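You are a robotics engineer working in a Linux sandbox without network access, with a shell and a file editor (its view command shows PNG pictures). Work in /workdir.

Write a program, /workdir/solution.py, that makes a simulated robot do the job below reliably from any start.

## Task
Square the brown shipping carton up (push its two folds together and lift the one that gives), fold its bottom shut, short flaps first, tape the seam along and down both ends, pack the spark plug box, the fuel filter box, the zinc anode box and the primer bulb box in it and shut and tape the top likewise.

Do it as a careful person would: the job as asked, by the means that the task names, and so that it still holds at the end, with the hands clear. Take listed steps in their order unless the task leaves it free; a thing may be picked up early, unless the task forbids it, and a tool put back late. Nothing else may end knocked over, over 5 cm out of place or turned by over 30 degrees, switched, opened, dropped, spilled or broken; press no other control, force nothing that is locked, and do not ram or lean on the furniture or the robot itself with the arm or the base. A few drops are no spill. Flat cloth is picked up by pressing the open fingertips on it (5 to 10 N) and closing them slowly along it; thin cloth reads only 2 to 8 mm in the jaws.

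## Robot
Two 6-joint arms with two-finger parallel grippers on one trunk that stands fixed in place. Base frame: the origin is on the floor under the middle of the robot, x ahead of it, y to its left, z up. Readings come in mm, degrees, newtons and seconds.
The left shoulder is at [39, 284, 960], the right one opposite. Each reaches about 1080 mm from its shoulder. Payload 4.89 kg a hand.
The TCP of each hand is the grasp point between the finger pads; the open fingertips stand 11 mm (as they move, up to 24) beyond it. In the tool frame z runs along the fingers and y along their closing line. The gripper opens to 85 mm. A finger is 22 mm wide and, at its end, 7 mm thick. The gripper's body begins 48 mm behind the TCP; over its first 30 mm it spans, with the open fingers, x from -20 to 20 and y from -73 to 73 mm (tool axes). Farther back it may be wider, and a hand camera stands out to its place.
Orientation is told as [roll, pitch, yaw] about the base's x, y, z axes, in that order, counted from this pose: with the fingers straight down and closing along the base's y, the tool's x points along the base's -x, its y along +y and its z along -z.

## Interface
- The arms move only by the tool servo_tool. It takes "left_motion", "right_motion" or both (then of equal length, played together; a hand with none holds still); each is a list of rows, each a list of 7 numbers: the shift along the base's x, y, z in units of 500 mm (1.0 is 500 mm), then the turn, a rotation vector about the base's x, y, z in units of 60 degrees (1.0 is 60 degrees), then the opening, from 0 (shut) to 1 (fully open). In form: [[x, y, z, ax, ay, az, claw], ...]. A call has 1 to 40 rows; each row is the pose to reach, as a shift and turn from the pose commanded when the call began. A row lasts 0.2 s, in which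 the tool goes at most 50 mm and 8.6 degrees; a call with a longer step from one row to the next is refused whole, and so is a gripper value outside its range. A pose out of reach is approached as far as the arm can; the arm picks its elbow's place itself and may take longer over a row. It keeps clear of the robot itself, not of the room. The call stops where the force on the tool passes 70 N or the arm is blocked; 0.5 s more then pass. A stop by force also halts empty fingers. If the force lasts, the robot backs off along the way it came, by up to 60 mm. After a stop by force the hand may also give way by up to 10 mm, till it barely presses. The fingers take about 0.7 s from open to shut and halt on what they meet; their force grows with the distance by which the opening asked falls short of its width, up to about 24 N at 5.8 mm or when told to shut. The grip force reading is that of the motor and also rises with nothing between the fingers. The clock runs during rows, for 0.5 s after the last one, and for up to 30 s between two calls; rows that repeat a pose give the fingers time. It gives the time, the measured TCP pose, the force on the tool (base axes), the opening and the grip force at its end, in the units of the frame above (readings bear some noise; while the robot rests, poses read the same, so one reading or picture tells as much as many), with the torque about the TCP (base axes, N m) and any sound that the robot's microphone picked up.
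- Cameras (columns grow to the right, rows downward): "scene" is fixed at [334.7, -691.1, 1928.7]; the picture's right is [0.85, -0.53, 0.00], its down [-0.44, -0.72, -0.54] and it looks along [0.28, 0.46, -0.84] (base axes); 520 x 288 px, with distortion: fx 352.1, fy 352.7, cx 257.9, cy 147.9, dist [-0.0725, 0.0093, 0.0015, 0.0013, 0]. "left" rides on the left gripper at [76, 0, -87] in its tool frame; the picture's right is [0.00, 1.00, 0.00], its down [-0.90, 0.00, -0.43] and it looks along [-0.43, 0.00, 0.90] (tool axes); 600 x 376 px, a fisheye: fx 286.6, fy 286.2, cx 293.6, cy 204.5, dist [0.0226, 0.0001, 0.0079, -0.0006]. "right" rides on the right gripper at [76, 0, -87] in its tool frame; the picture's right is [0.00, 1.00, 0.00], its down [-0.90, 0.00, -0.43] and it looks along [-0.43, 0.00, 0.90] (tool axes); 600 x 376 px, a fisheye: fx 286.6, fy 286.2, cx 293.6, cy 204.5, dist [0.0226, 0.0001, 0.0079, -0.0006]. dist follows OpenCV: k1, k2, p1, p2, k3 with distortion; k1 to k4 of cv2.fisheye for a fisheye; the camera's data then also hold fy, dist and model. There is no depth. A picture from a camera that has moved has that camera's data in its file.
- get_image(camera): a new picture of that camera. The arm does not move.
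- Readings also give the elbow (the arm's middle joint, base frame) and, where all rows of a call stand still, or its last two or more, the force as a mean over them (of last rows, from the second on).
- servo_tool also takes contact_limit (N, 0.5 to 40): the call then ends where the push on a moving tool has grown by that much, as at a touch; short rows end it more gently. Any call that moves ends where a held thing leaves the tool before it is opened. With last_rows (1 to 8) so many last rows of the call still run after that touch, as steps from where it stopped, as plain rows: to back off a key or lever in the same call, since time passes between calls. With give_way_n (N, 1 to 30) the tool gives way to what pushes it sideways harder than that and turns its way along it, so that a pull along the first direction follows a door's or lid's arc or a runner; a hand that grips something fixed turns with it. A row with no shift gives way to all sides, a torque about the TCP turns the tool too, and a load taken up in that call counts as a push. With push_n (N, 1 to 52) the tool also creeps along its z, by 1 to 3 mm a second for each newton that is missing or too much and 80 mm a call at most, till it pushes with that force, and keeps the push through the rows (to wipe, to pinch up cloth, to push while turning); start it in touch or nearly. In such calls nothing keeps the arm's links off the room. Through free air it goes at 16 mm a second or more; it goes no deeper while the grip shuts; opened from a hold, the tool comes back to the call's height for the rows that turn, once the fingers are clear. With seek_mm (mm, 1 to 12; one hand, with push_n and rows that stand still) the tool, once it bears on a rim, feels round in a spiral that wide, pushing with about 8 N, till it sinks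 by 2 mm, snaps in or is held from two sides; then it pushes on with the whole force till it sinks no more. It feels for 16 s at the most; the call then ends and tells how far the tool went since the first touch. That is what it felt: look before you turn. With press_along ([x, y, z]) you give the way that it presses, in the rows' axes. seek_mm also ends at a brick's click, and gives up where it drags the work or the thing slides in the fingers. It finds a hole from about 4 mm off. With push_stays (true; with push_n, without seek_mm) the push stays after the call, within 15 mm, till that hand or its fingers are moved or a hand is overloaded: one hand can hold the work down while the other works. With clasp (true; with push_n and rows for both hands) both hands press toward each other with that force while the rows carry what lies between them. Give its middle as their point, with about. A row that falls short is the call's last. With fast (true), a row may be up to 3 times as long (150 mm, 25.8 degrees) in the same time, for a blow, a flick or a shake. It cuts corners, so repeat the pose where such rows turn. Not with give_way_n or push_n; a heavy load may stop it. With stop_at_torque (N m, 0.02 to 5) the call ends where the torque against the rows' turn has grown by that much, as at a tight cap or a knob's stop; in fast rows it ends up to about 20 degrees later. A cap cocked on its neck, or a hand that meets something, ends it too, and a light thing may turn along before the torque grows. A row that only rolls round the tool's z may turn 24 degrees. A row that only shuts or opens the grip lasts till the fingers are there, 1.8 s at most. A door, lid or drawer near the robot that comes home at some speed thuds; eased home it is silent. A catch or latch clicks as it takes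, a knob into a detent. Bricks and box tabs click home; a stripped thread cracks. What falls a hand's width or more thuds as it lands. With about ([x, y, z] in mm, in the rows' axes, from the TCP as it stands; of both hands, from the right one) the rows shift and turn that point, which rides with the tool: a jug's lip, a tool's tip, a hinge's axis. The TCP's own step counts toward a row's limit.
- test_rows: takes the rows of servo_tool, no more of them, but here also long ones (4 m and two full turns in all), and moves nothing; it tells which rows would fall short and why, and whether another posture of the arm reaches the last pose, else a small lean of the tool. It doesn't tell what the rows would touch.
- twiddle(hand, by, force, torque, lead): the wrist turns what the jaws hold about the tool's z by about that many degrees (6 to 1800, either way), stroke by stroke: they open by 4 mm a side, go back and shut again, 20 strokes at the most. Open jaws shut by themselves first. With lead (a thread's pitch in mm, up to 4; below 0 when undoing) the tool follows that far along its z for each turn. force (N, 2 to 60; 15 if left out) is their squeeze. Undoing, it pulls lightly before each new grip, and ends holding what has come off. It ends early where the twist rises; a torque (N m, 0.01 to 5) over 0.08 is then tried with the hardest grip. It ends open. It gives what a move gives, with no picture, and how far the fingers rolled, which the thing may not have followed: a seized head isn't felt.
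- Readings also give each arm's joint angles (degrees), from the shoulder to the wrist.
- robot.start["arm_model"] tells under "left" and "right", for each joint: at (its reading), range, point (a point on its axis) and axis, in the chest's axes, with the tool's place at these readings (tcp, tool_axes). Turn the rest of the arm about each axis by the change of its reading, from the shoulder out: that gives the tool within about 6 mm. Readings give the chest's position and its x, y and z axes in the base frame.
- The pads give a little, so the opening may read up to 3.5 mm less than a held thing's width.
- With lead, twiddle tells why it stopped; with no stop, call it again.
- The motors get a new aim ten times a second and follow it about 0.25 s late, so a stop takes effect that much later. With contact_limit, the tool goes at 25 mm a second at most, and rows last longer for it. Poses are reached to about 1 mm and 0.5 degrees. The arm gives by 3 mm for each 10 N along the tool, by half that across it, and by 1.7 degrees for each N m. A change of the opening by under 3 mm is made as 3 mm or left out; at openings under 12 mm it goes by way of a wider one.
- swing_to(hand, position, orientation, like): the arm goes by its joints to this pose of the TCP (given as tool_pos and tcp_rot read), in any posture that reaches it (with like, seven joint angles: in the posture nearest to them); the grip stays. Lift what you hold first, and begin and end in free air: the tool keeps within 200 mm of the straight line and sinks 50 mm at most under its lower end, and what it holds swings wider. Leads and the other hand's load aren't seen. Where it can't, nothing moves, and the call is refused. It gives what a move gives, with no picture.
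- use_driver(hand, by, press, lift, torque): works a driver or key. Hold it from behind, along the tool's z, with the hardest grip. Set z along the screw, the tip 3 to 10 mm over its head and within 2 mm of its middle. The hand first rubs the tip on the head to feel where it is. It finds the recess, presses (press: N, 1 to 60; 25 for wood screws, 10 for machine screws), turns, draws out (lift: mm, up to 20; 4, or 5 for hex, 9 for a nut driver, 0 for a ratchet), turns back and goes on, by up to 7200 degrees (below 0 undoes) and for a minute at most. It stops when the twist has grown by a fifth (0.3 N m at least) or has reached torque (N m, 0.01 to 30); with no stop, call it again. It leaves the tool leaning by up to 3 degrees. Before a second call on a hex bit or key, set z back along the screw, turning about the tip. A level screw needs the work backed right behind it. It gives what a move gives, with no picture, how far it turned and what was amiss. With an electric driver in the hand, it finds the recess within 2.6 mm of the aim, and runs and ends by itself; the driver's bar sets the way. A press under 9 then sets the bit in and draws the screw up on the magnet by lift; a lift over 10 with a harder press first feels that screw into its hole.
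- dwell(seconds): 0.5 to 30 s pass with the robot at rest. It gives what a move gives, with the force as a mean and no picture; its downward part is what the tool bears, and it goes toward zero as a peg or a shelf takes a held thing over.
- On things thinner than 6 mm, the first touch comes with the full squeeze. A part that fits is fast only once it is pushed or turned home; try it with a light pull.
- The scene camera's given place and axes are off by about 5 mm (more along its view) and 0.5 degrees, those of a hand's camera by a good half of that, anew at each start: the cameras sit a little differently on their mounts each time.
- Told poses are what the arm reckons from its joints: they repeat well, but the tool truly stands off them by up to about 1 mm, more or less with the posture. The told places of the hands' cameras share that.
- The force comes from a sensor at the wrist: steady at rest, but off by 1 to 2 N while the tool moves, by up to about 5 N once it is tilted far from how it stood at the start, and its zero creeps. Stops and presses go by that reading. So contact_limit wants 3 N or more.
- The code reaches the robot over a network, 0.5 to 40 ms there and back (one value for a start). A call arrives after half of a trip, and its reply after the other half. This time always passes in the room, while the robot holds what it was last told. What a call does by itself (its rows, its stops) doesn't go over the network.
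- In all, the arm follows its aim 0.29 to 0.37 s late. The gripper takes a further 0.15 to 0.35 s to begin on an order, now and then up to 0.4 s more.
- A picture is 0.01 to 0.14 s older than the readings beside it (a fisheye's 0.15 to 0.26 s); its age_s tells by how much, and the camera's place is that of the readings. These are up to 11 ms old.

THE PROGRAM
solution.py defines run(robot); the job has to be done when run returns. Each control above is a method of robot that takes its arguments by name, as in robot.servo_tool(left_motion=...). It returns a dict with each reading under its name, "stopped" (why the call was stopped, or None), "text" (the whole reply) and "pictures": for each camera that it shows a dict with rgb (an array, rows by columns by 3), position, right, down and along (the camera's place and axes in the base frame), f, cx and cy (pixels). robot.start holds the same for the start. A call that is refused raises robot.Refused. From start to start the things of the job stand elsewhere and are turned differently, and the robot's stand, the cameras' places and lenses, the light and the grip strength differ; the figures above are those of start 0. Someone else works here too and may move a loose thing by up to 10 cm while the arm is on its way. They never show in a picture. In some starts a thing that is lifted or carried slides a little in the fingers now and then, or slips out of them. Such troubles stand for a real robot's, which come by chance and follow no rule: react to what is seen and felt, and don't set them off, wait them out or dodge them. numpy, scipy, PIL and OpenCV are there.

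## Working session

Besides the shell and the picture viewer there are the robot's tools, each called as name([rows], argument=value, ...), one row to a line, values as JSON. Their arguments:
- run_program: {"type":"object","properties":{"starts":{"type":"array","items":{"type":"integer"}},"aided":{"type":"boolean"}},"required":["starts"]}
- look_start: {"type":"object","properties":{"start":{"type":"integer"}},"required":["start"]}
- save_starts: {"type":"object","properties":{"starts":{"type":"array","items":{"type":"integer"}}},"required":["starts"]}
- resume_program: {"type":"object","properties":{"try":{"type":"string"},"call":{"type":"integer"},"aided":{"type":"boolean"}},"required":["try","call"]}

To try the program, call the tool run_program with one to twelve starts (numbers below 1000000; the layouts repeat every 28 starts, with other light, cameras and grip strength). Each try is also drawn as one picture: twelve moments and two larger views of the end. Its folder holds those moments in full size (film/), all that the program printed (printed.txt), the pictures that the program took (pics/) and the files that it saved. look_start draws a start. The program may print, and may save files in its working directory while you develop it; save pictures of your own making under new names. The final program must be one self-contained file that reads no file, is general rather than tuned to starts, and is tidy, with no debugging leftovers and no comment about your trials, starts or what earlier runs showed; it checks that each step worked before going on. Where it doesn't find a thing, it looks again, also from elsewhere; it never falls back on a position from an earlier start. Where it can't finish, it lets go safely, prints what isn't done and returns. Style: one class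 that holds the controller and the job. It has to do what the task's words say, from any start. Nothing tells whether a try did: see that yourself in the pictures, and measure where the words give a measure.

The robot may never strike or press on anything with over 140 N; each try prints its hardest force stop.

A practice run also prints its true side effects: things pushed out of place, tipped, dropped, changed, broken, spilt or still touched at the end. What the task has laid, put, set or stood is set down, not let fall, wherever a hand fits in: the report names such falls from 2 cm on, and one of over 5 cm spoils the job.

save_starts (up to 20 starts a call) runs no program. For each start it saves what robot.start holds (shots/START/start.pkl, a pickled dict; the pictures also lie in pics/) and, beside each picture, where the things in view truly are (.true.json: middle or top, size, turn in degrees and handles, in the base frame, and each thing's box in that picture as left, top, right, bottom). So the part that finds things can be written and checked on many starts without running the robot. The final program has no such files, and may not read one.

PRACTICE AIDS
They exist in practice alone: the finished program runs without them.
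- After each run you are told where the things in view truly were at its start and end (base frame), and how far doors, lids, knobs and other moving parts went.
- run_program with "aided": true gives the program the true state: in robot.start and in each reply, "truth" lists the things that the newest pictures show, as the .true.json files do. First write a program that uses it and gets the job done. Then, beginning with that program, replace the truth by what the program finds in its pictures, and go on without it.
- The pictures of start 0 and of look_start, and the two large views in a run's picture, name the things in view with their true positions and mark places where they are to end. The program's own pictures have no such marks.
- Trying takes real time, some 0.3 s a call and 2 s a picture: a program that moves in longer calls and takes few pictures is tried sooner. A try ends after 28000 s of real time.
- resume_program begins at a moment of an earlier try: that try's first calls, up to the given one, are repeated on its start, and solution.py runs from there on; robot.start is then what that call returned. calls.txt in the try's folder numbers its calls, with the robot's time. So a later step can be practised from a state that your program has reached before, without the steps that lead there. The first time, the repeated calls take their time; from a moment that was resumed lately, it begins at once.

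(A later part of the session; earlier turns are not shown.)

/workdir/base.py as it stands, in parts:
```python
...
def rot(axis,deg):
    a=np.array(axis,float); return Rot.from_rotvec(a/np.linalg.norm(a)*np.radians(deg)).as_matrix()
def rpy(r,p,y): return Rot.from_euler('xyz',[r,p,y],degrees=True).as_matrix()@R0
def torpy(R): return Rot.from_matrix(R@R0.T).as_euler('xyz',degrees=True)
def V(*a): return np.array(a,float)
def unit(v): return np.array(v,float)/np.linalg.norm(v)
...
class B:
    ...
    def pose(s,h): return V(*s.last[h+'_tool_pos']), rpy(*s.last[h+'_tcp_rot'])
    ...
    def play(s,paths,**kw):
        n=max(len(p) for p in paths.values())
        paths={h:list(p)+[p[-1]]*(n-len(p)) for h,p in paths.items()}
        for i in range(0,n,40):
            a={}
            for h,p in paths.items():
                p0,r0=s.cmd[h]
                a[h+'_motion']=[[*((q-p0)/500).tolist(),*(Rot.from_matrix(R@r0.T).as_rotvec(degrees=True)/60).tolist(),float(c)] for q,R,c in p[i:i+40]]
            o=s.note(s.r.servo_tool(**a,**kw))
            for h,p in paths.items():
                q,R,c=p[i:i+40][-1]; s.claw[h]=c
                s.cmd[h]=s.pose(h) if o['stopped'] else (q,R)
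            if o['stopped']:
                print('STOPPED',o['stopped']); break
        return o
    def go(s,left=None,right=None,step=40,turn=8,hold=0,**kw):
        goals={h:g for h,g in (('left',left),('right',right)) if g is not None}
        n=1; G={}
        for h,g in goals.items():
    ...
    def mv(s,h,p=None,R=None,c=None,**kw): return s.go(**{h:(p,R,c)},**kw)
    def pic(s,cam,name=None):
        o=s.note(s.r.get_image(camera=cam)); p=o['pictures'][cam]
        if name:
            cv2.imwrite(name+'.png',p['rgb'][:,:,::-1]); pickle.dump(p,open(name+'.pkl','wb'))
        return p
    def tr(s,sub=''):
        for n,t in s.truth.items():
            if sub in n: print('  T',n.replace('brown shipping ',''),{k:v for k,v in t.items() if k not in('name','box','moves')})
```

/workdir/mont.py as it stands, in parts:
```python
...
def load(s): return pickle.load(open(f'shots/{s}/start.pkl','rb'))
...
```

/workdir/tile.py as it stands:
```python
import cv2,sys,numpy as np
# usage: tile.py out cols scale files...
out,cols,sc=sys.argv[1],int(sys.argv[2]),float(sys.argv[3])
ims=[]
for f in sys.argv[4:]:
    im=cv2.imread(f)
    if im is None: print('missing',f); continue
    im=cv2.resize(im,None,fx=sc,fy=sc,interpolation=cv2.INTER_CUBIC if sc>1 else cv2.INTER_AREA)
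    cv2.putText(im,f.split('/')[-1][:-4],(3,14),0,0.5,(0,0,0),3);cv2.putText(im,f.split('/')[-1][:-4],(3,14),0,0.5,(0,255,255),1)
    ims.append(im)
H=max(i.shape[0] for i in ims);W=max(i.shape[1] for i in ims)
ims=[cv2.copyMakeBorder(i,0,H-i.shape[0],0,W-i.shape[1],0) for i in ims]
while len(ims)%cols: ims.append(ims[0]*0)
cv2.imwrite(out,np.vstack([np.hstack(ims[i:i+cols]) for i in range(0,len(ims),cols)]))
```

View /workdir/v/t.png

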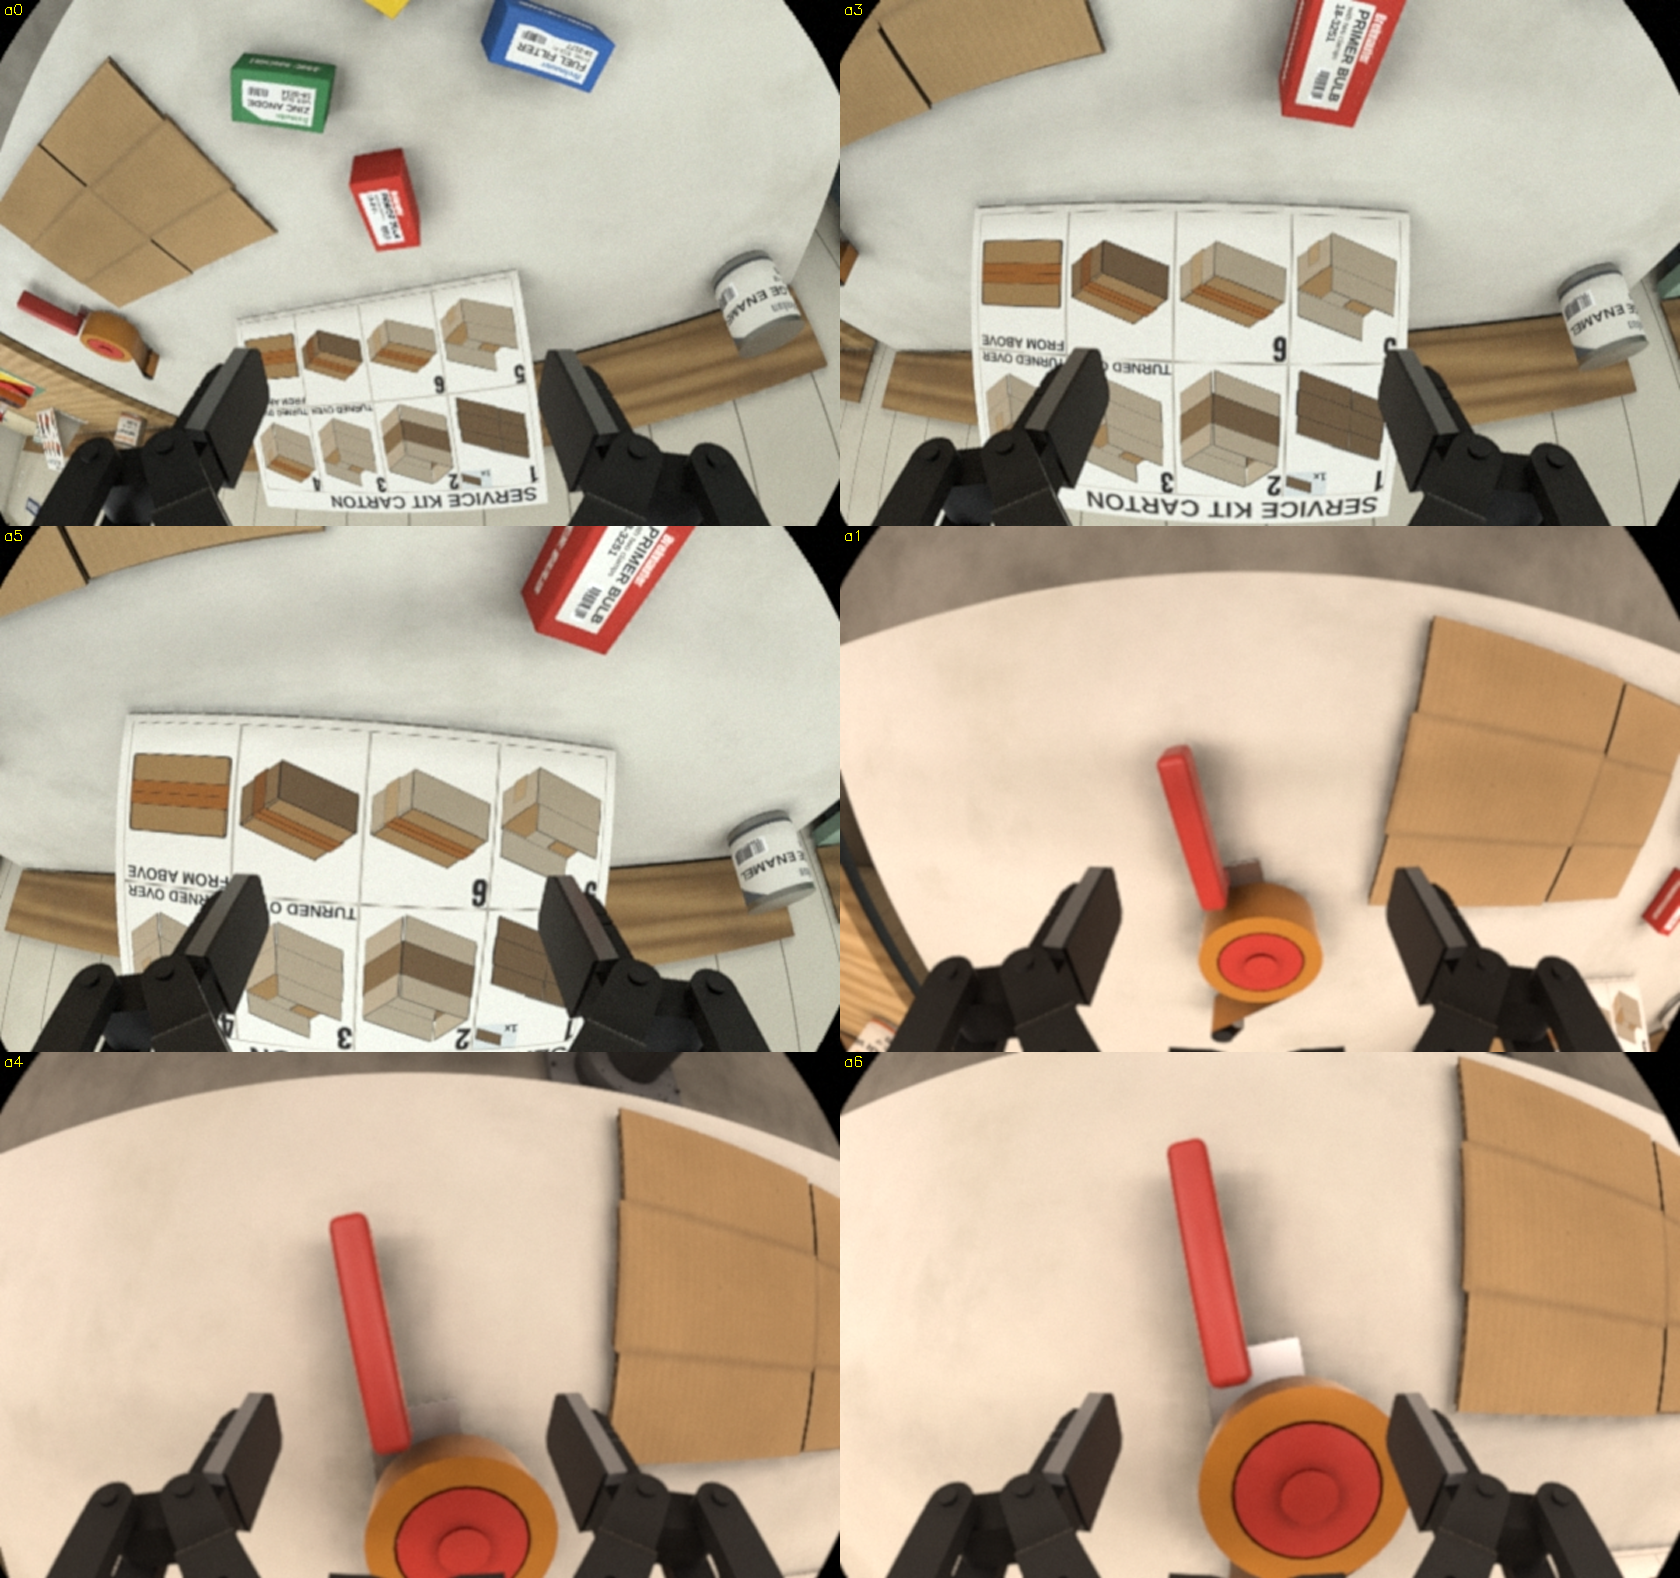

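View /workdir/runs/004_start0/film.png

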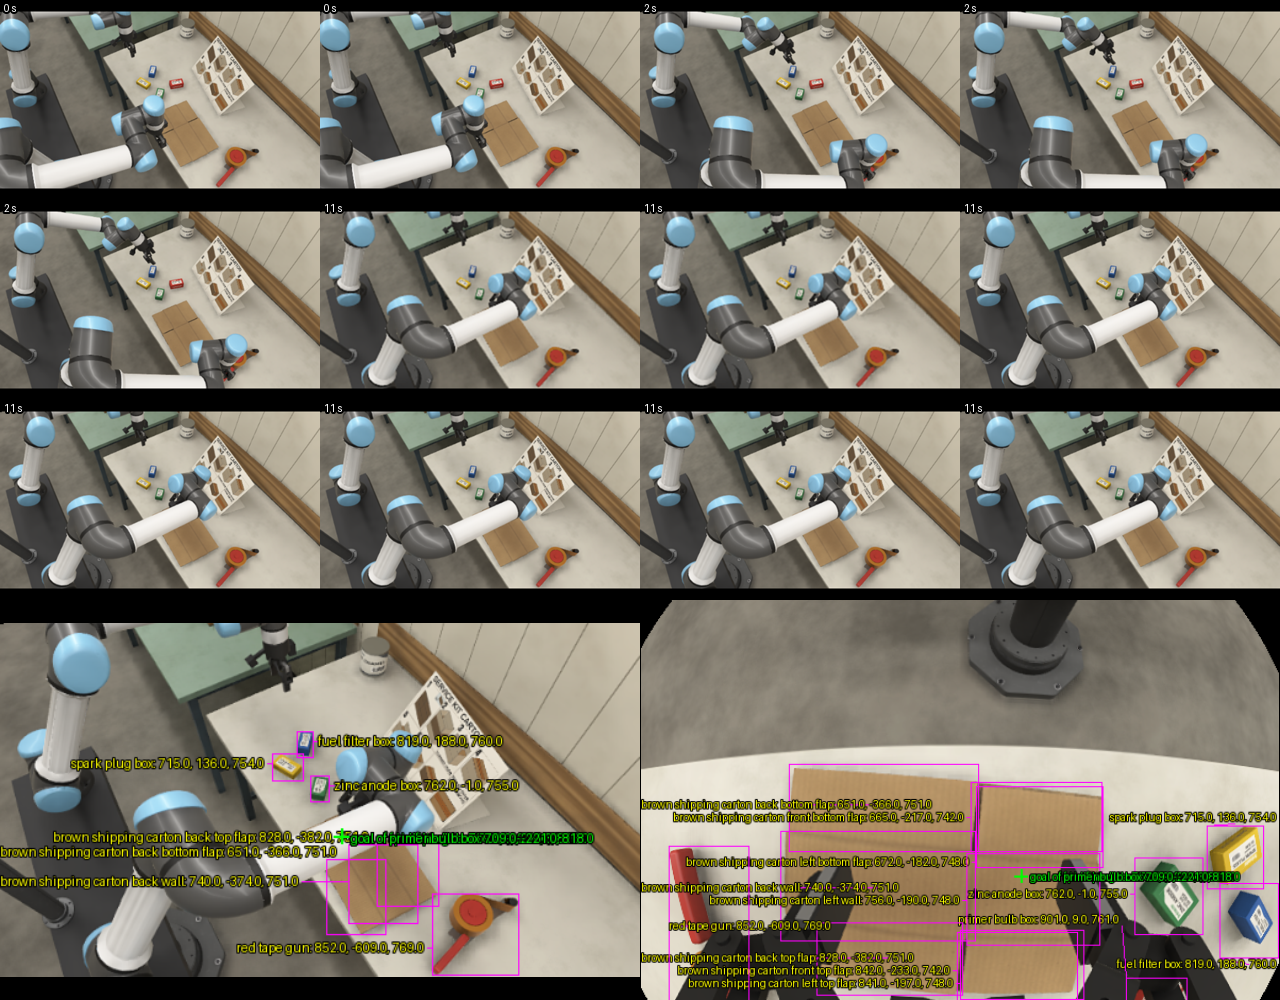

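```bash
cd /workdir; cat > kin.py <<'E'
class Arm:
    """Forward and inverse kinematics from the start's arm model."""
    def __init__(s,start,h):
        m=start['arm_model'][h]; idx=[0,1,3,4,5,6]
        C=np.array(start['chest axes'],float).T; c=V(*start['chest position'])
        s.q0=V(*m['at'])[idx]; s.lim=np.array(m['range'],float)[idx]
        s.pt=np.array(m['point'],float)[idx]@C.T+c
        s.ax=np.array([unit(a) for a in np.array(m['axis'],float)[idx]@C.T])
        s.tcp=C@V(*m['tcp'])+c; s.R=Rot.from_matrix(C@np.array(m['tool_axes'],float).T).as_matrix()
    def fk(s,q):
        Rs=Rot.from_rotvec(s.ax*np.radians(q-s.q0)[:,None]).as_matrix()
        R=np.eye(3); t=np.zeros(3); P=[];A=[]
        for k in range(6):
            P.append(R@s.pt[k]+t); A.append(R@s.ax[k])
            t=t+R@(s.pt[k]-Rs[k]@s.pt[k]); R=R@Rs[k]
        return R@s.tcp+t,R@s.R,np.array(P),np.array(A)
    def ik(s,p,R,q,it=30):
        q=np.array(q,float)
        for _ in range(it):
            x,Q,P,A=s.fk(q)
            e=np.r_[p-x,300*Rot.from_matrix(R@Q.T).as_rotvec()]
            if np.linalg.norm(e)<0.3: return q,True
            J=np.vstack([np.cross(A,x-P).T,300*A.T])
            d=np.degrees(np.linalg.solve(J.T@J+25*np.eye(6),J.T@e))
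            q=np.clip(q+d*min(1,20/np.abs(d).max()),s.lim[:,0],s.lim[:,1])
        return q,False
    def track(s,q,p,R,step=40,turn=10):
        x,Q,_,_=s.fk(q); rv=Rot.from_matrix(R@Q.T).as_rotvec()
        n=max(1,int(np.ceil(max(np.linalg.norm(p-x)/step,np.degrees(np.linalg.norm(rv))/turn))))
        for k in range(1,n+1):
            q,ok=s.ik(x+(p-x)*k/n,Rot.from_rotvec(rv*k/n).as_matrix()@Q,q)
            if not ok: return q,False
        return q,True
CAMP=V(76,0,-87); CAMR=np.array([[0,1,0],[-.9026,0,-.4304],[-.4304,0,.9026]]).T
def lookat(target,az,el,dist,spin=0):
    along=V(np.cos(np.radians(el))*np.cos(np.radians(az)),np.cos(np.radians(el))*np.sin(np.radians(az)),-np.sin(np.radians(el)))
    right=V(-np.sin(np.radians(az)),np.cos(np.radians(az)),0)
    right=rot(along,spin)@right
    Rc=np.column_stack([right,np.cross(along,right),along]); R=Rot.from_matrix(Rc@CAMR.T).as_matrix()
    return np.array(target,float)-along*dist-R@CAMP,R
E
cat base.py kin.py > lib.py; cat > t1.py <<'E'
from lib import *
st=pickle.load(open('shots/20/start.pkl','rb'))
A=Arm(st,'right'); print(A.fk(A.q0)[2]); print(A.fk(V(-21,76,3,56,98,-19))[:2])
tg=V(794,-456,769)+120*V(np.cos(.1745),np.sin(.1745),0)
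for az,el,d in [(10,90,190),(10,70,190),(60,45,190),(100,45,200),(-60,45,200),(-90,30,200),(-90,15,200),(100,15,200),(150,50,200),(-130,50,200)]:
  for spin in (0,90,-90,180):
    p,R=lookat(tg,az,el,d,spin); q,ok=A.track(A.q0,p,R); print(az,el,spin,p,torpy(R),q,ok, A.fk(q)[2][3:,2])
E
python3 t1.py
```

```text
[[  59.9 -419.9  959.9]
 [  44.6 -282.8  959.9]
 [ 139.4 -404.  1377.2]
 [ 508.  -362.7 1250. ]
 [ 493.8 -236.5 1250. ]
 [ 593.1 -225.3 1150. ]]
(array([ 838.7, -611.7,  877.9]), array([[-0.9,  0. , -0.4],
       [ 0. ,  1. ,  0. ],
       [ 0.4,  0. , -0.9]]))
10 90 0 [ 942.9 -429.8  847.8] [-0.  25.5 10. ] [ -5.9  76.9   2.   56.7  95.3 -13.1] False [1132.  1132.  1002.1]
10 90 90 [ 917.6 -465.8  847.8] [ -0.   25.5 -80. ] [-18.3  66.7  29.1  83.1  67.7  59.2] True [1088.2 1088.2  975.9]
10 90 -90 [ 906.8 -404.5  847.8] [  0.   25.5 100. ] [  -1.1   57.3   52.4  115.   115.  -102.3] True [1057. 1057.  976.]
10 90 180 [ 881.5 -440.6  847.8] [   0.    25.5 -170. ] [-13.8  45.1  81.5 150.1  80.  158.3] True [1026.2 1026.2  976. ]
10 70 0 [ 914.5 -434.8  853.7] [ 0.   5.5 10. ] [ -9.5  63.   34.3  92.1  91.8 -19.4] True [1103.5 1103.5  995. ]
10 70 90 [ 891.1 -470.5  843. ] [ 22.   23.9 -70.7] [-21.8  51.7  65.6 119.6  58.1  54.3] True [1044.1 1044.1  963.5]
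10 70 -90 [ 880.2 -409.2  843. ] [-22.   23.9  90.7] [  -2.6   48.6   78.2  151.8  110.6 -102.7] True [1006.  1006.   963.5]
10 70 180 [ 856.8 -444.9  832.4] [  -0.    45.5 -170. ] [-17.3  46.7  97.1 185.9  70.9 160.1] True [935.  935.  931.9]
60 45 0 [ 895.3 -464.3  846.7] [ -0.  -19.5  60. ] [-17.8  51.6  62.  117.9  71.  -77.1] True [1067.3 1067.3  980.6]
60 45 90 [ 911.3 -499.   824.7] [ 47.9  17.7 -11.4] [-25.5  78.3  13.9  61.5  48.  -18.3] True [1030.3 1030.3  915.4]
60 45 -90 [ 857.4 -467.8  824.7] [-47.9  17.7 131.4] [ -23.6   49.4   95.1  182.5   54.1 -150.2] True [917.6 917.6 915.3]
60 45 180 [ 873.3 -502.5  802.7] [  -0.    70.5 -120. ] [-32.1  59.8  75.8 129.8  19.6  83.9] True [893.6 893.6 850.2]
100 45 0 [ 919.3 -475.3  853.8] [  0.  -19.5 100. ] [ -17.5   64.9   31.3   86.9   72.8 -118.9] True [1097.9 1097.9  987.6]
100 45 90 [ 953.8 -491.6  831.8] [47.9 17.7 28.6] [-17.4 112.    2.  -66.   68.7 -37.2] False [641.2 641.2 734.4]
100 45 -90 [ 892.4 -502.4  831.8] [-47.9  17.7 171.4] [ -26.9   47.5   83.   139.8   41.2 -175. ] False [992.4 992.4 943.6]
100 45 180 [ 926.9 -518.7  809.7] [  0.   70.5 -80. ] [-26.  112.    2.  -66.   47.3  20.5] False [641.2 641.2 714.6]
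-60 45 0 [ 891.8 -399.9  853.8] [  0.  -19.5 -60. ] [ -3.2  51.1  63.6 125.7 106.2  55.2] True [1062.8 1062.8  987.6]
-60 45 90 [ 853.8 -396.4  831.8] [  47.9   17.7 -131.4] [ -2.6  50.3  94.3 192.5 107.8 128.7] True [912.1 912.1 922.4]
-60 45 -90 [ 907.8 -365.2  831.8] [-47.9  17.7  11.4] [  7.   71.7  30.9  89.6 139.1  -6.4] True [1008.6 1008.6  922.4]
-60 45 180 [ 869.8 -361.7  809.7] [ -0.   70.5 120. ] [   9.8   68.9   69.4  182.6  152.2 -137.9] True [820.7 820.7 857.2]
-90 30 0 [ 912.2 -373.9  840.4] [  0.  -34.5 -90. ] [  3.3  64.2  40.8 102.7 124.4  94. ] True [1043.7 1043.7  957.3]
-90 30 90 [ 881.  -358.3  813.4] [  62.5   12.4 -157.6] [  9.1  64.7  69.7 168.1 147.2 155.5] True [867.2 867.1 877.5]
-90 30 -90 [ 943.3 -358.3  813.4] [-62.5  12.4 -22.4] [  7.5 112.    2.  -66.  131.4  34. ] False [641.2 641.2 716.3]
-90 30 180 [ 912.2 -342.7  786.4] [ 0.  85.5 90. ] [ 12.6  99.6   2.   24.9 152.4 -24.6] False [810.6 810.6 702.6]
-90 15 0 [ 912.2 -357.5  822.1] [  0.  -49.5 -90. ] [  7.5  70.6  35.3  97.2 138.9 101.4] True [994.2 994.2 914.3]
-90 15 90 [ 881.  -349.4  792. ] [  76.4    6.4 -155.3] [ 11.4  77.2  58.1 182.2 160.  138. ] True [775.6 775.6 825.1]
-90 15 -90 [ 943.3 -349.4  792. ] [-76.4   6.4 -24.7] [ 10.   88.2   2.   37.3 133.9  39.1] False [971.7 971.7 848.5]
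-90 15 180 [ 912.2 -341.4  761.9] [180.   79.5 -90. ] [ 13.3 102.2   2.    7.1 144.   -5.9] False [773.9 773.9 681.9]
100 15 0 [ 925.7 -511.7  822.1] [  0.  -49.5 100. ] [ -26.1  112.     2.   -66.    50.  -136.4] False [641.2 641.2 717.8]
100 15 90 [ 957.7 -514.2  792. ] [76.4  6.4 34.7] [-20.6 112.    2.  -66.   57.7 -51.1] False [641.2 641.2 725.7]
100 15 -90 [ 896.4 -525.   792. ] [-76.4   6.4 165.3] [ -32.1   58.2   77.3  122.1   16.2 -175. ] False [904.6 904.6 854.5]
100 15 180 [ 928.5 -527.5  761.9] [-180.    79.5  100. ] [-24.1 112.    2.  -66.   50.   -2.8] False [641.2 641.2 717.8]
150 50 0 [ 940.9 -451.8  857. ] [  0.  -14.5 150. ] [ -11.7   79.6    2.    64.    84.5 -152.9] False [1093.4 1093.4  968.3]
150 50 90 [ 977.2 -436.7  837. ] [42.9 19.3 77. ] [ -6.7 112.    2.  -66.   89.4 -49.4] False [641.2 641.2 741.2]
150 50 -90 [ 946.  -490.7  837. ] [ -42.9   19.3 -137. ] [-18.2 112.    2.  -66.   66.9  76.3] False [641.2 641.2 733.1]
150 50 180 [ 982.3 -475.6  817. ] [  0.   65.5 -30. ] [-10.9 112.    2.  -66.   79.9   4.8] False [641.2 641.2 739.6]
-130 50 0 [ 933.5 -409.7  857. ] [   0.   -14.5 -130. ] [ -4.9  81.    2.   69.8 101.8 126. ] False [1074.2 1074.2  956.1]
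-130 50 90 [ 925.  -371.4  837. ] [ 42.9  19.3 157. ] [   5.8   73.5   25.3   89.3  135.5 -139.7] True [1020.8 1020.8  935.2]
-130 50 -90 [ 972.7 -411.5  837. ] [-42.9  19.3 -57. ] [ -1.5 112.    2.  -66.  101.8  34.8] False [641.2 641.2 739.1]
-130 50 180 [ 964.2 -373.2  817. ] [-0.  65.5 50. ] [  4.5  79.8   2.   40.4 110.6 -16.1] False [1091.6 1091.7  955.4]
```

```bash
cd /workdir; python3 - <<'E'
s=open('base.py').read()
s=s.replace("""                s.cmd[h]=s.pose(h) if o['stopped'] else (q,R)
""","""                s.cmd[h]=s.pose(h) if o['stopped'] else (q,R)
                if not o['stopped'] and np.linalg.norm(s.pose(h)[0]-q)>15:
                    print('SHORT',h,q,s.pose(h)[0]); s.cmd[h]=s.pose(h)
            extra=[l for l in o['text'].split('\\n') if not l.startswith(('time','left','right','chest'))]
            if extra: print('   NOTE',extra)
""")
open('base.py','w').write(s)
E
cat base.py kin.py > lib.py; cat > e1.py <<'E'
def run(robot):
    b=B(robot)
    b.go(left=([650,400,1050],rpy(0,0,0)))
    tg=V(794,-456,769)+120*V(np.cos(.1745),np.sin(.1745),0)
    b.mv('right',[800,-420,950])
    for i,(az,el,d,spin) in enumerate([(10,70,190,0),(10,90,190,90),(-60,45,200,0),(-90,30,200,0),(-90,15,200,0),(-120,45,200,0),(-60,45,200,0),(60,45,190,0),(100,45,200,0),(90,25,200,0)]):
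        p,R=lookat(tg,az,el,d,spin)
        b.mv('right',b.cmd['right'][0]+V(-30,0,50)); b.mv('right',p+V(-30,0,50),R); b.mv('right',p,R,hold=1); b.pic('right',f'g{i}')
        print(i,b.last['right_tool_pos'],p)
    b.tr('gun')
E
cat lib.py e1.py > solution.py
```

```text
(no output)
```

run_program(starts=[20], aided=true)

```text
start 20: the program ran to its end; ended at 48 s after 42 calls; force stops 0; side effects: none; picture: runs/005_start20/film.png
truly, at the start (base frame, mm): brown shipping carton middle [775.0, -45.0, 742.0], turned -90.0 degrees; spark plug box middle [653.0, 298.0, 754.0], turned 78.0 degrees; brown shipping carton inside top [730.0, -45.0, 818.0], turned -90.0 degrees; fuel filter box middle [782.0, 233.0, 760.0], turned -82.0 degrees; zinc anode box middle [946.0, 152.0, 755.0], turned -36.0 degrees; primer bulb box middle [643.0, 135.0, 761.0], turned 31.0 degrees; brown shipping carton back bottom flap middle [686.0, -195.0, 751.0], turned to 0.0 degrees (shut 90.0, open 0.0); brown shipping carton back wall middle [775.0, -195.0, 751.0], turned to 178.0 degrees (shut 90.0, open 0.0); brown shipping carton front bottom flap middle [686.0, -45.0, 742.0], turned to 0.0 degrees (shut 90.0, open 0.0); brown shipping carton left bottom flap middle [690.0, -10.0, 748.0], turned to 0.0 degrees (shut 90.0, open 0.0); brown shipping carton back top flap middle [864.0, -195.0, 751.0], turned to 0.0 degrees (shut 90.0, open 0.0); brown shipping carton left wall middle [775.0, -10.0, 748.0], turned to 2.0 degrees (shut 90.0, open 0.0); red tape gun middle [794.0, -456.0, 769.0], turned 10.0 degrees; brown shipping carton front top flap middle [864.0, -45.0, 742.0], turned to 0.0 degrees (shut 90.0, open 0.0); brown shipping carton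 left top flap middle [860.0, -10.0, 748.0], turned to 0.0 degrees (shut 90.0, open 0.0)
truly, at the end (base frame, mm): brown shipping carton middle [775.0, -45.0, 742.0], turned -90.0 degrees; spark plug box middle [653.0, 298.0, 754.0], turned 78.0 degrees; brown shipping carton inside top [730.0, -45.0, 818.0], turned -90.0 degrees; fuel filter box middle [782.0, 233.0, 760.0], turned -82.0 degrees; zinc anode box middle [946.0, 152.0, 755.0], turned -36.0 degrees; primer bulb box middle [643.0, 135.0, 761.0], turned 31.0 degrees; red tape gun middle [794.0, -456.0, 769.0], turned 10.0 degrees; brown shipping carton back top flap middle [864.0, -195.0, 751.0], turned to 0.0 degrees (shut 90.0, open 0.0); brown shipping carton back wall middle [775.0, -195.0, 751.0], turned to 178.0 degrees (shut 90.0, open 0.0); brown shipping carton back bottom flap middle [686.0, -195.0, 751.0], turned to 0.0 degrees (shut 90.0, open 0.0); carton leaflet middle [1159.0, -120.0, 873.0], turned -90.0 degrees
truly, parts that move: brown shipping carton back bottom flap turns from 90 (shut) to 0 (open) degrees: 0 at the start, 0 to 0 on the way, 0 at the end; brown shipping carton back wall turns from 90 (shut) to 0 (open) degrees: 178 at the start, 178 to 178 on the way, 178 at the end; brown shipping carton front bottom flap turns from 90 (shut) to 0 (open) degrees: 0 at the start, 0 to 0 on the way, 0 at the end; brown shipping carton left bottom flap turns from 90 (shut) to 0 (open) degrees: 0 at the start, 0 to 0 on the way, 0 at the end; brown shipping carton back top flap turns from 90 (shut) to 0 (open) degrees: 0 at the start, 0 to 0 on the way, 0 at the end; brown shipping carton left wall turns from 90 (shut) to 0 (open) degrees: 2 at the start, 2 to 2 on the way, 2 at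 the end; brown shipping carton front top flap turns from 90 (shut) to 0 (open) degrees: 0 at the start, 0 to 0 on the way, 0 at the end; brown shipping carton left top flap turns from 90 (shut) to 0 (open) degrees: 0 at the start, 0 to 0 on the way, 0 at the end
0 [914.5, -434.6, 853.7] [ 914.5 -434.8  853.7]
1 [917.8, -466.0, 847.5] [ 917.6 -465.8  847.8]
2 [891.4, -399.7, 853.1] [ 891.8 -399.9  853.8]
3 [912.2, -374.0, 840.2] [ 912.2 -373.9  840.4]
4 [912.0, -357.2, 822.1] [ 912.2 -357.5  822.1]
5 [930.7, -399.8, 853.6] [ 932.5 -399.9  853.8]
6 [891.5, -400.0, 853.6] [ 891.8 -399.9  853.8]
7 [895.6, -464.6, 846.7] [ 895.3 -464.3  846.7]
8 [919.8, -475.1, 853.5] [ 919.3 -475.3  853.8]
9 [912.4, -502.1, 834.3] [ 912.2 -502.4  834.7]
  T red tape gun {'centre': [794.0, -456.0, 769.0], 'size': [307.0, 125.0, 58.0], 'yaw': 10.0, 'tilt': 0, 'foot_top_z': [740.0, 798.0], 'handles': [[705.0, -490.0, 769.0]]}
```

```bash
cd /workdir; cd $(ls -d runs/* | tail -1); python3 ../../tile.py ../../v/t.png 3 1.0 g0.png g1.png g2.png g3.png g4.png g5.png g7.png g8.png g9.png
```

```text
(no output)
```

View /workdir/v/t.png

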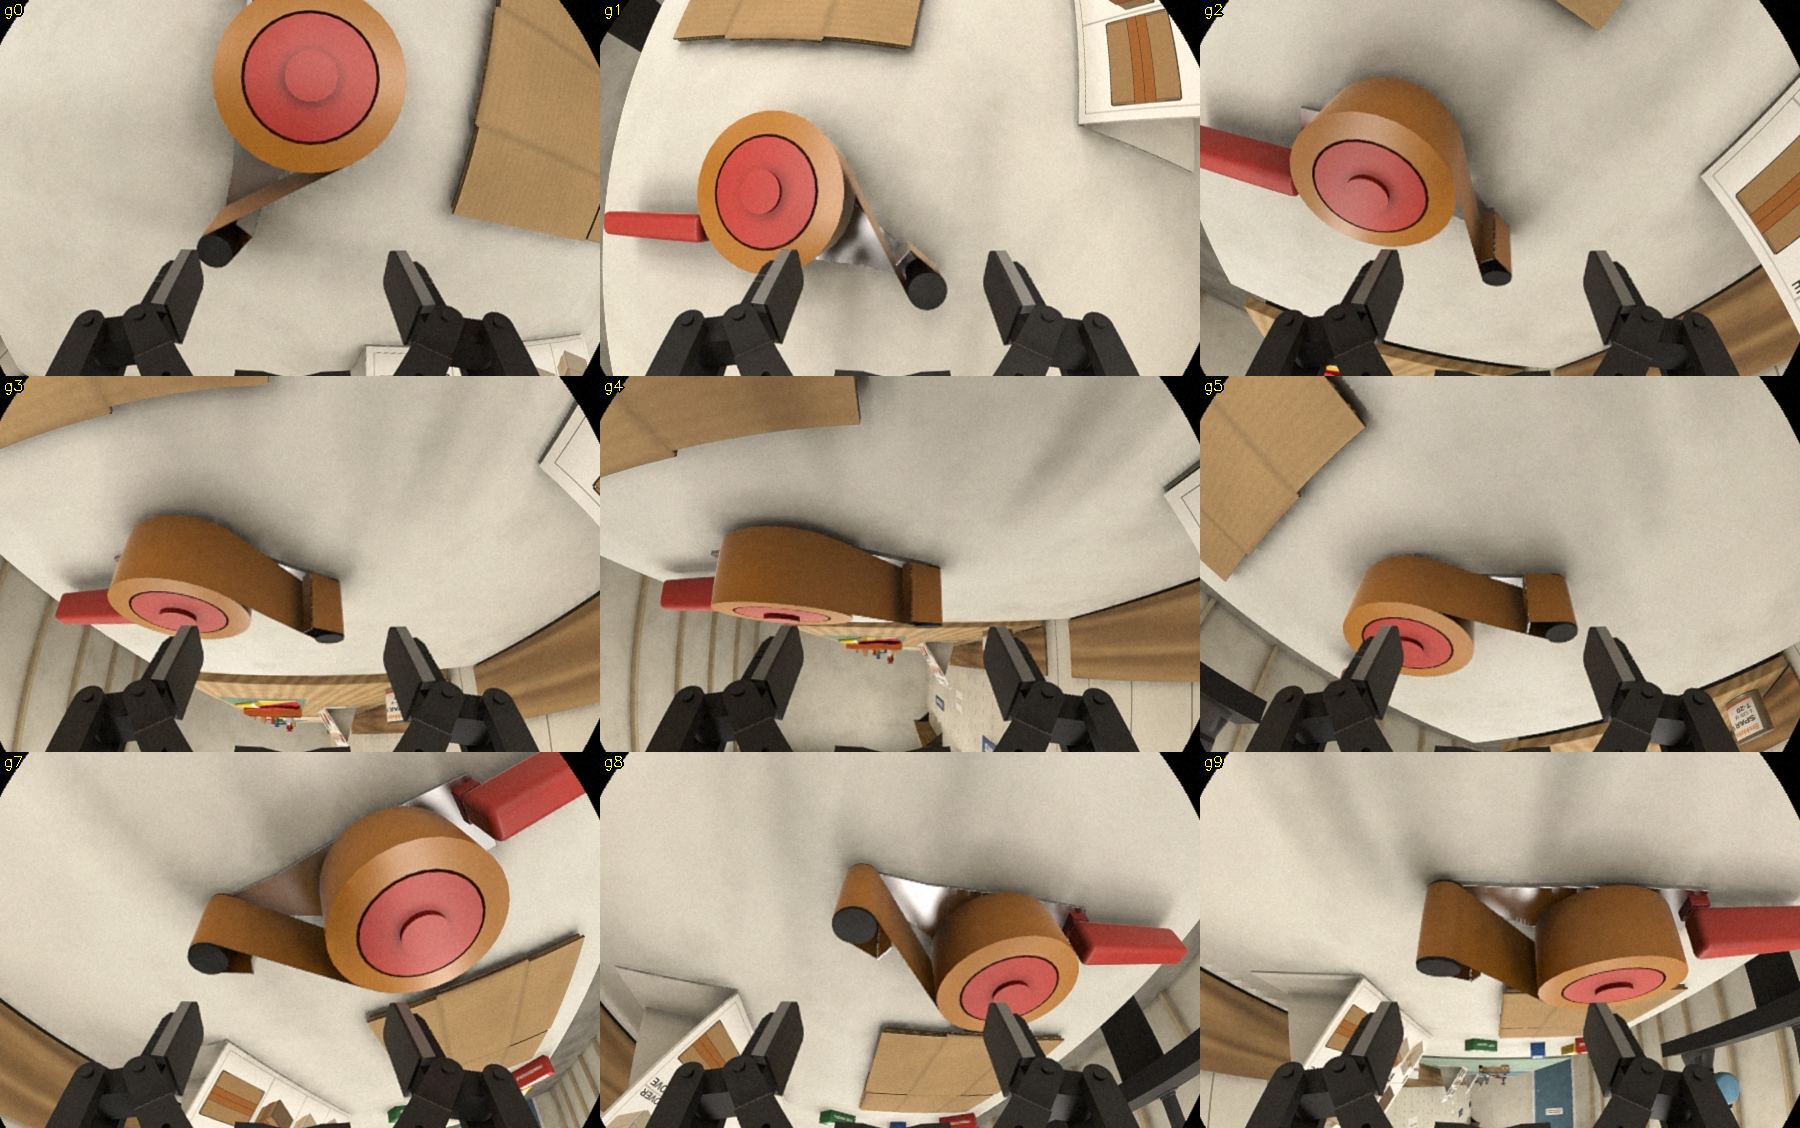

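```bash
cd /workdir; cat > cam.py <<'E'
class Cam:
    def __init__(s,p):
        s.rgb=p['rgb']; s.pos=V(*p['position']); s.R=np.array([p['right'],p['down'],p['along']],float)
        s.f=V(p['f'],p.get('fy',p['f'])); s.c=V(p['cx'],p['cy']); s.k=V(*p['dist']); s.fish=p['model']=='fisheye'
        s.K=np.array([[s.f[0],0,s.c[0]],[0,s.f[1],s.c[1]],[0,0,1]])
    def px(s,P):
        X=(np.asarray(P,float)-s.pos)@s.R.T; k=s.k
        if s.fish:
            r=np.hypot(X[...,0],X[...,1])+1e-9; t=np.arctan2(r,X[...,2]); t2=t*t
            d=t*(1+t2*(k[0]+t2*(k[1]+t2*(k[2]+t2*k[3]))))
            return X[...,:2]*(d/r)[...,None]*s.f+s.c
        x=X[...,0]/X[...,2]; y=X[...,1]/X[...,2]; r2=np.minimum(x*x+y*y,2); g=1+r2*(k[0]+r2*(k[1]+r2*k[4]))
        return np.stack([x*g+2*k[2]*x*y+k[3]*(r2+2*x*x),y*g+k[2]*(r2+2*y*y)+2*k[3]*x*y],-1)*s.f+s.c
    def ray(s,uv):
        uv=np.asarray(uv,float); a=uv.reshape(-1,1,2)
        n=(cv2.fisheye.undistortPoints(a,s.K,s.k) if s.fish else cv2.undistortPoints(a,s.K,s.k)).reshape(-1,2)
        d=np.c_[n,np.ones(len(n))]@s.R
        return (d/np.linalg.norm(d,axis=1)[:,None]).reshape(uv.shape[:-1]+(3,))
    def hit(s,uv,z):
        d=s.ray(uv); return s.pos+d*((z-s.pos[2])/d[...,2])[...,None]
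    def ortho(s,o,ex,ey,nx,ny,res=1):
        g=np.asarray(o,float)+np.arange(nx)[None,:,None]*res*np.asarray(ex,float)+np.arange(ny)[:,None,None]*res*np.asarray(ey,float)
        m=s.px(g).astype(np.float32)
        return cv2.remap(s.rgb,m[...,0],m[...,1],cv2.INTER_CUBIC)
E
cat base.py kin.py cam.py > lib.py; cat > t1.py <<'E'
from lib import *
d='runs/005_start20/'
u=V(np.cos(.1745),np.sin(.1745),0); v=V(-u[1],u[0],0); c=V(794,-456,0)
ims=[]
for n,z in [('g0',796),('g1',796),('g1',742),('g8',796)]:
    C=Cam(pickle.load(open(d+n+'.pkl','rb')))
    im=C.ortho(c+V(0,0,z)-u*40+v*80,u,-v,880,640,0.25)[:,:,::-1].copy()
    for a in range(-40,180,20):
        cv2.line(im,((a+40)*4,0),((a+40)*4,640),(255,255,0),1); cv2.putText(im,str(a),((a+40)*4+2,12),0,.45,(255,0,0))
    for a in range(-80,81,20):
        cv2.line(im,(0,(80-a)*4),(880,(80-a)*4),(255,255,0),1); cv2.putText(im,str(a),(2,(80-a)*4-2),0,.45,(255,0,0))
    ims.append(im)
cv2.imwrite('v/t.png',np.vstack([np.hstack(ims[:2]),np.hstack(ims[2:])]))
ims=[]
for n,(x,y) in [('g0',(225,235)),('g1',(315,275)),('g2',(290,245)),('g3',(315,225)),('g4',(315,215)),('g5',(345,230)),('g7',(220,185)),('g8',(262,165))]:
    im=cv2.imread(d+n+'.png')[y-55:y+55,x-55:x+55]
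    im=(255*(im/255.)**0.6).astype(np.uint8)
    ims.append(cv2.resize(im,None,fx=4,fy=4,interpolation=cv2.INTER_CUBIC))
cv2.imwrite('v/u.png',np.vstack([np.hstack(ims[:4]),np.hstack(ims[4:])]))
E
python3 t1.py
```

```text
(no output)
```

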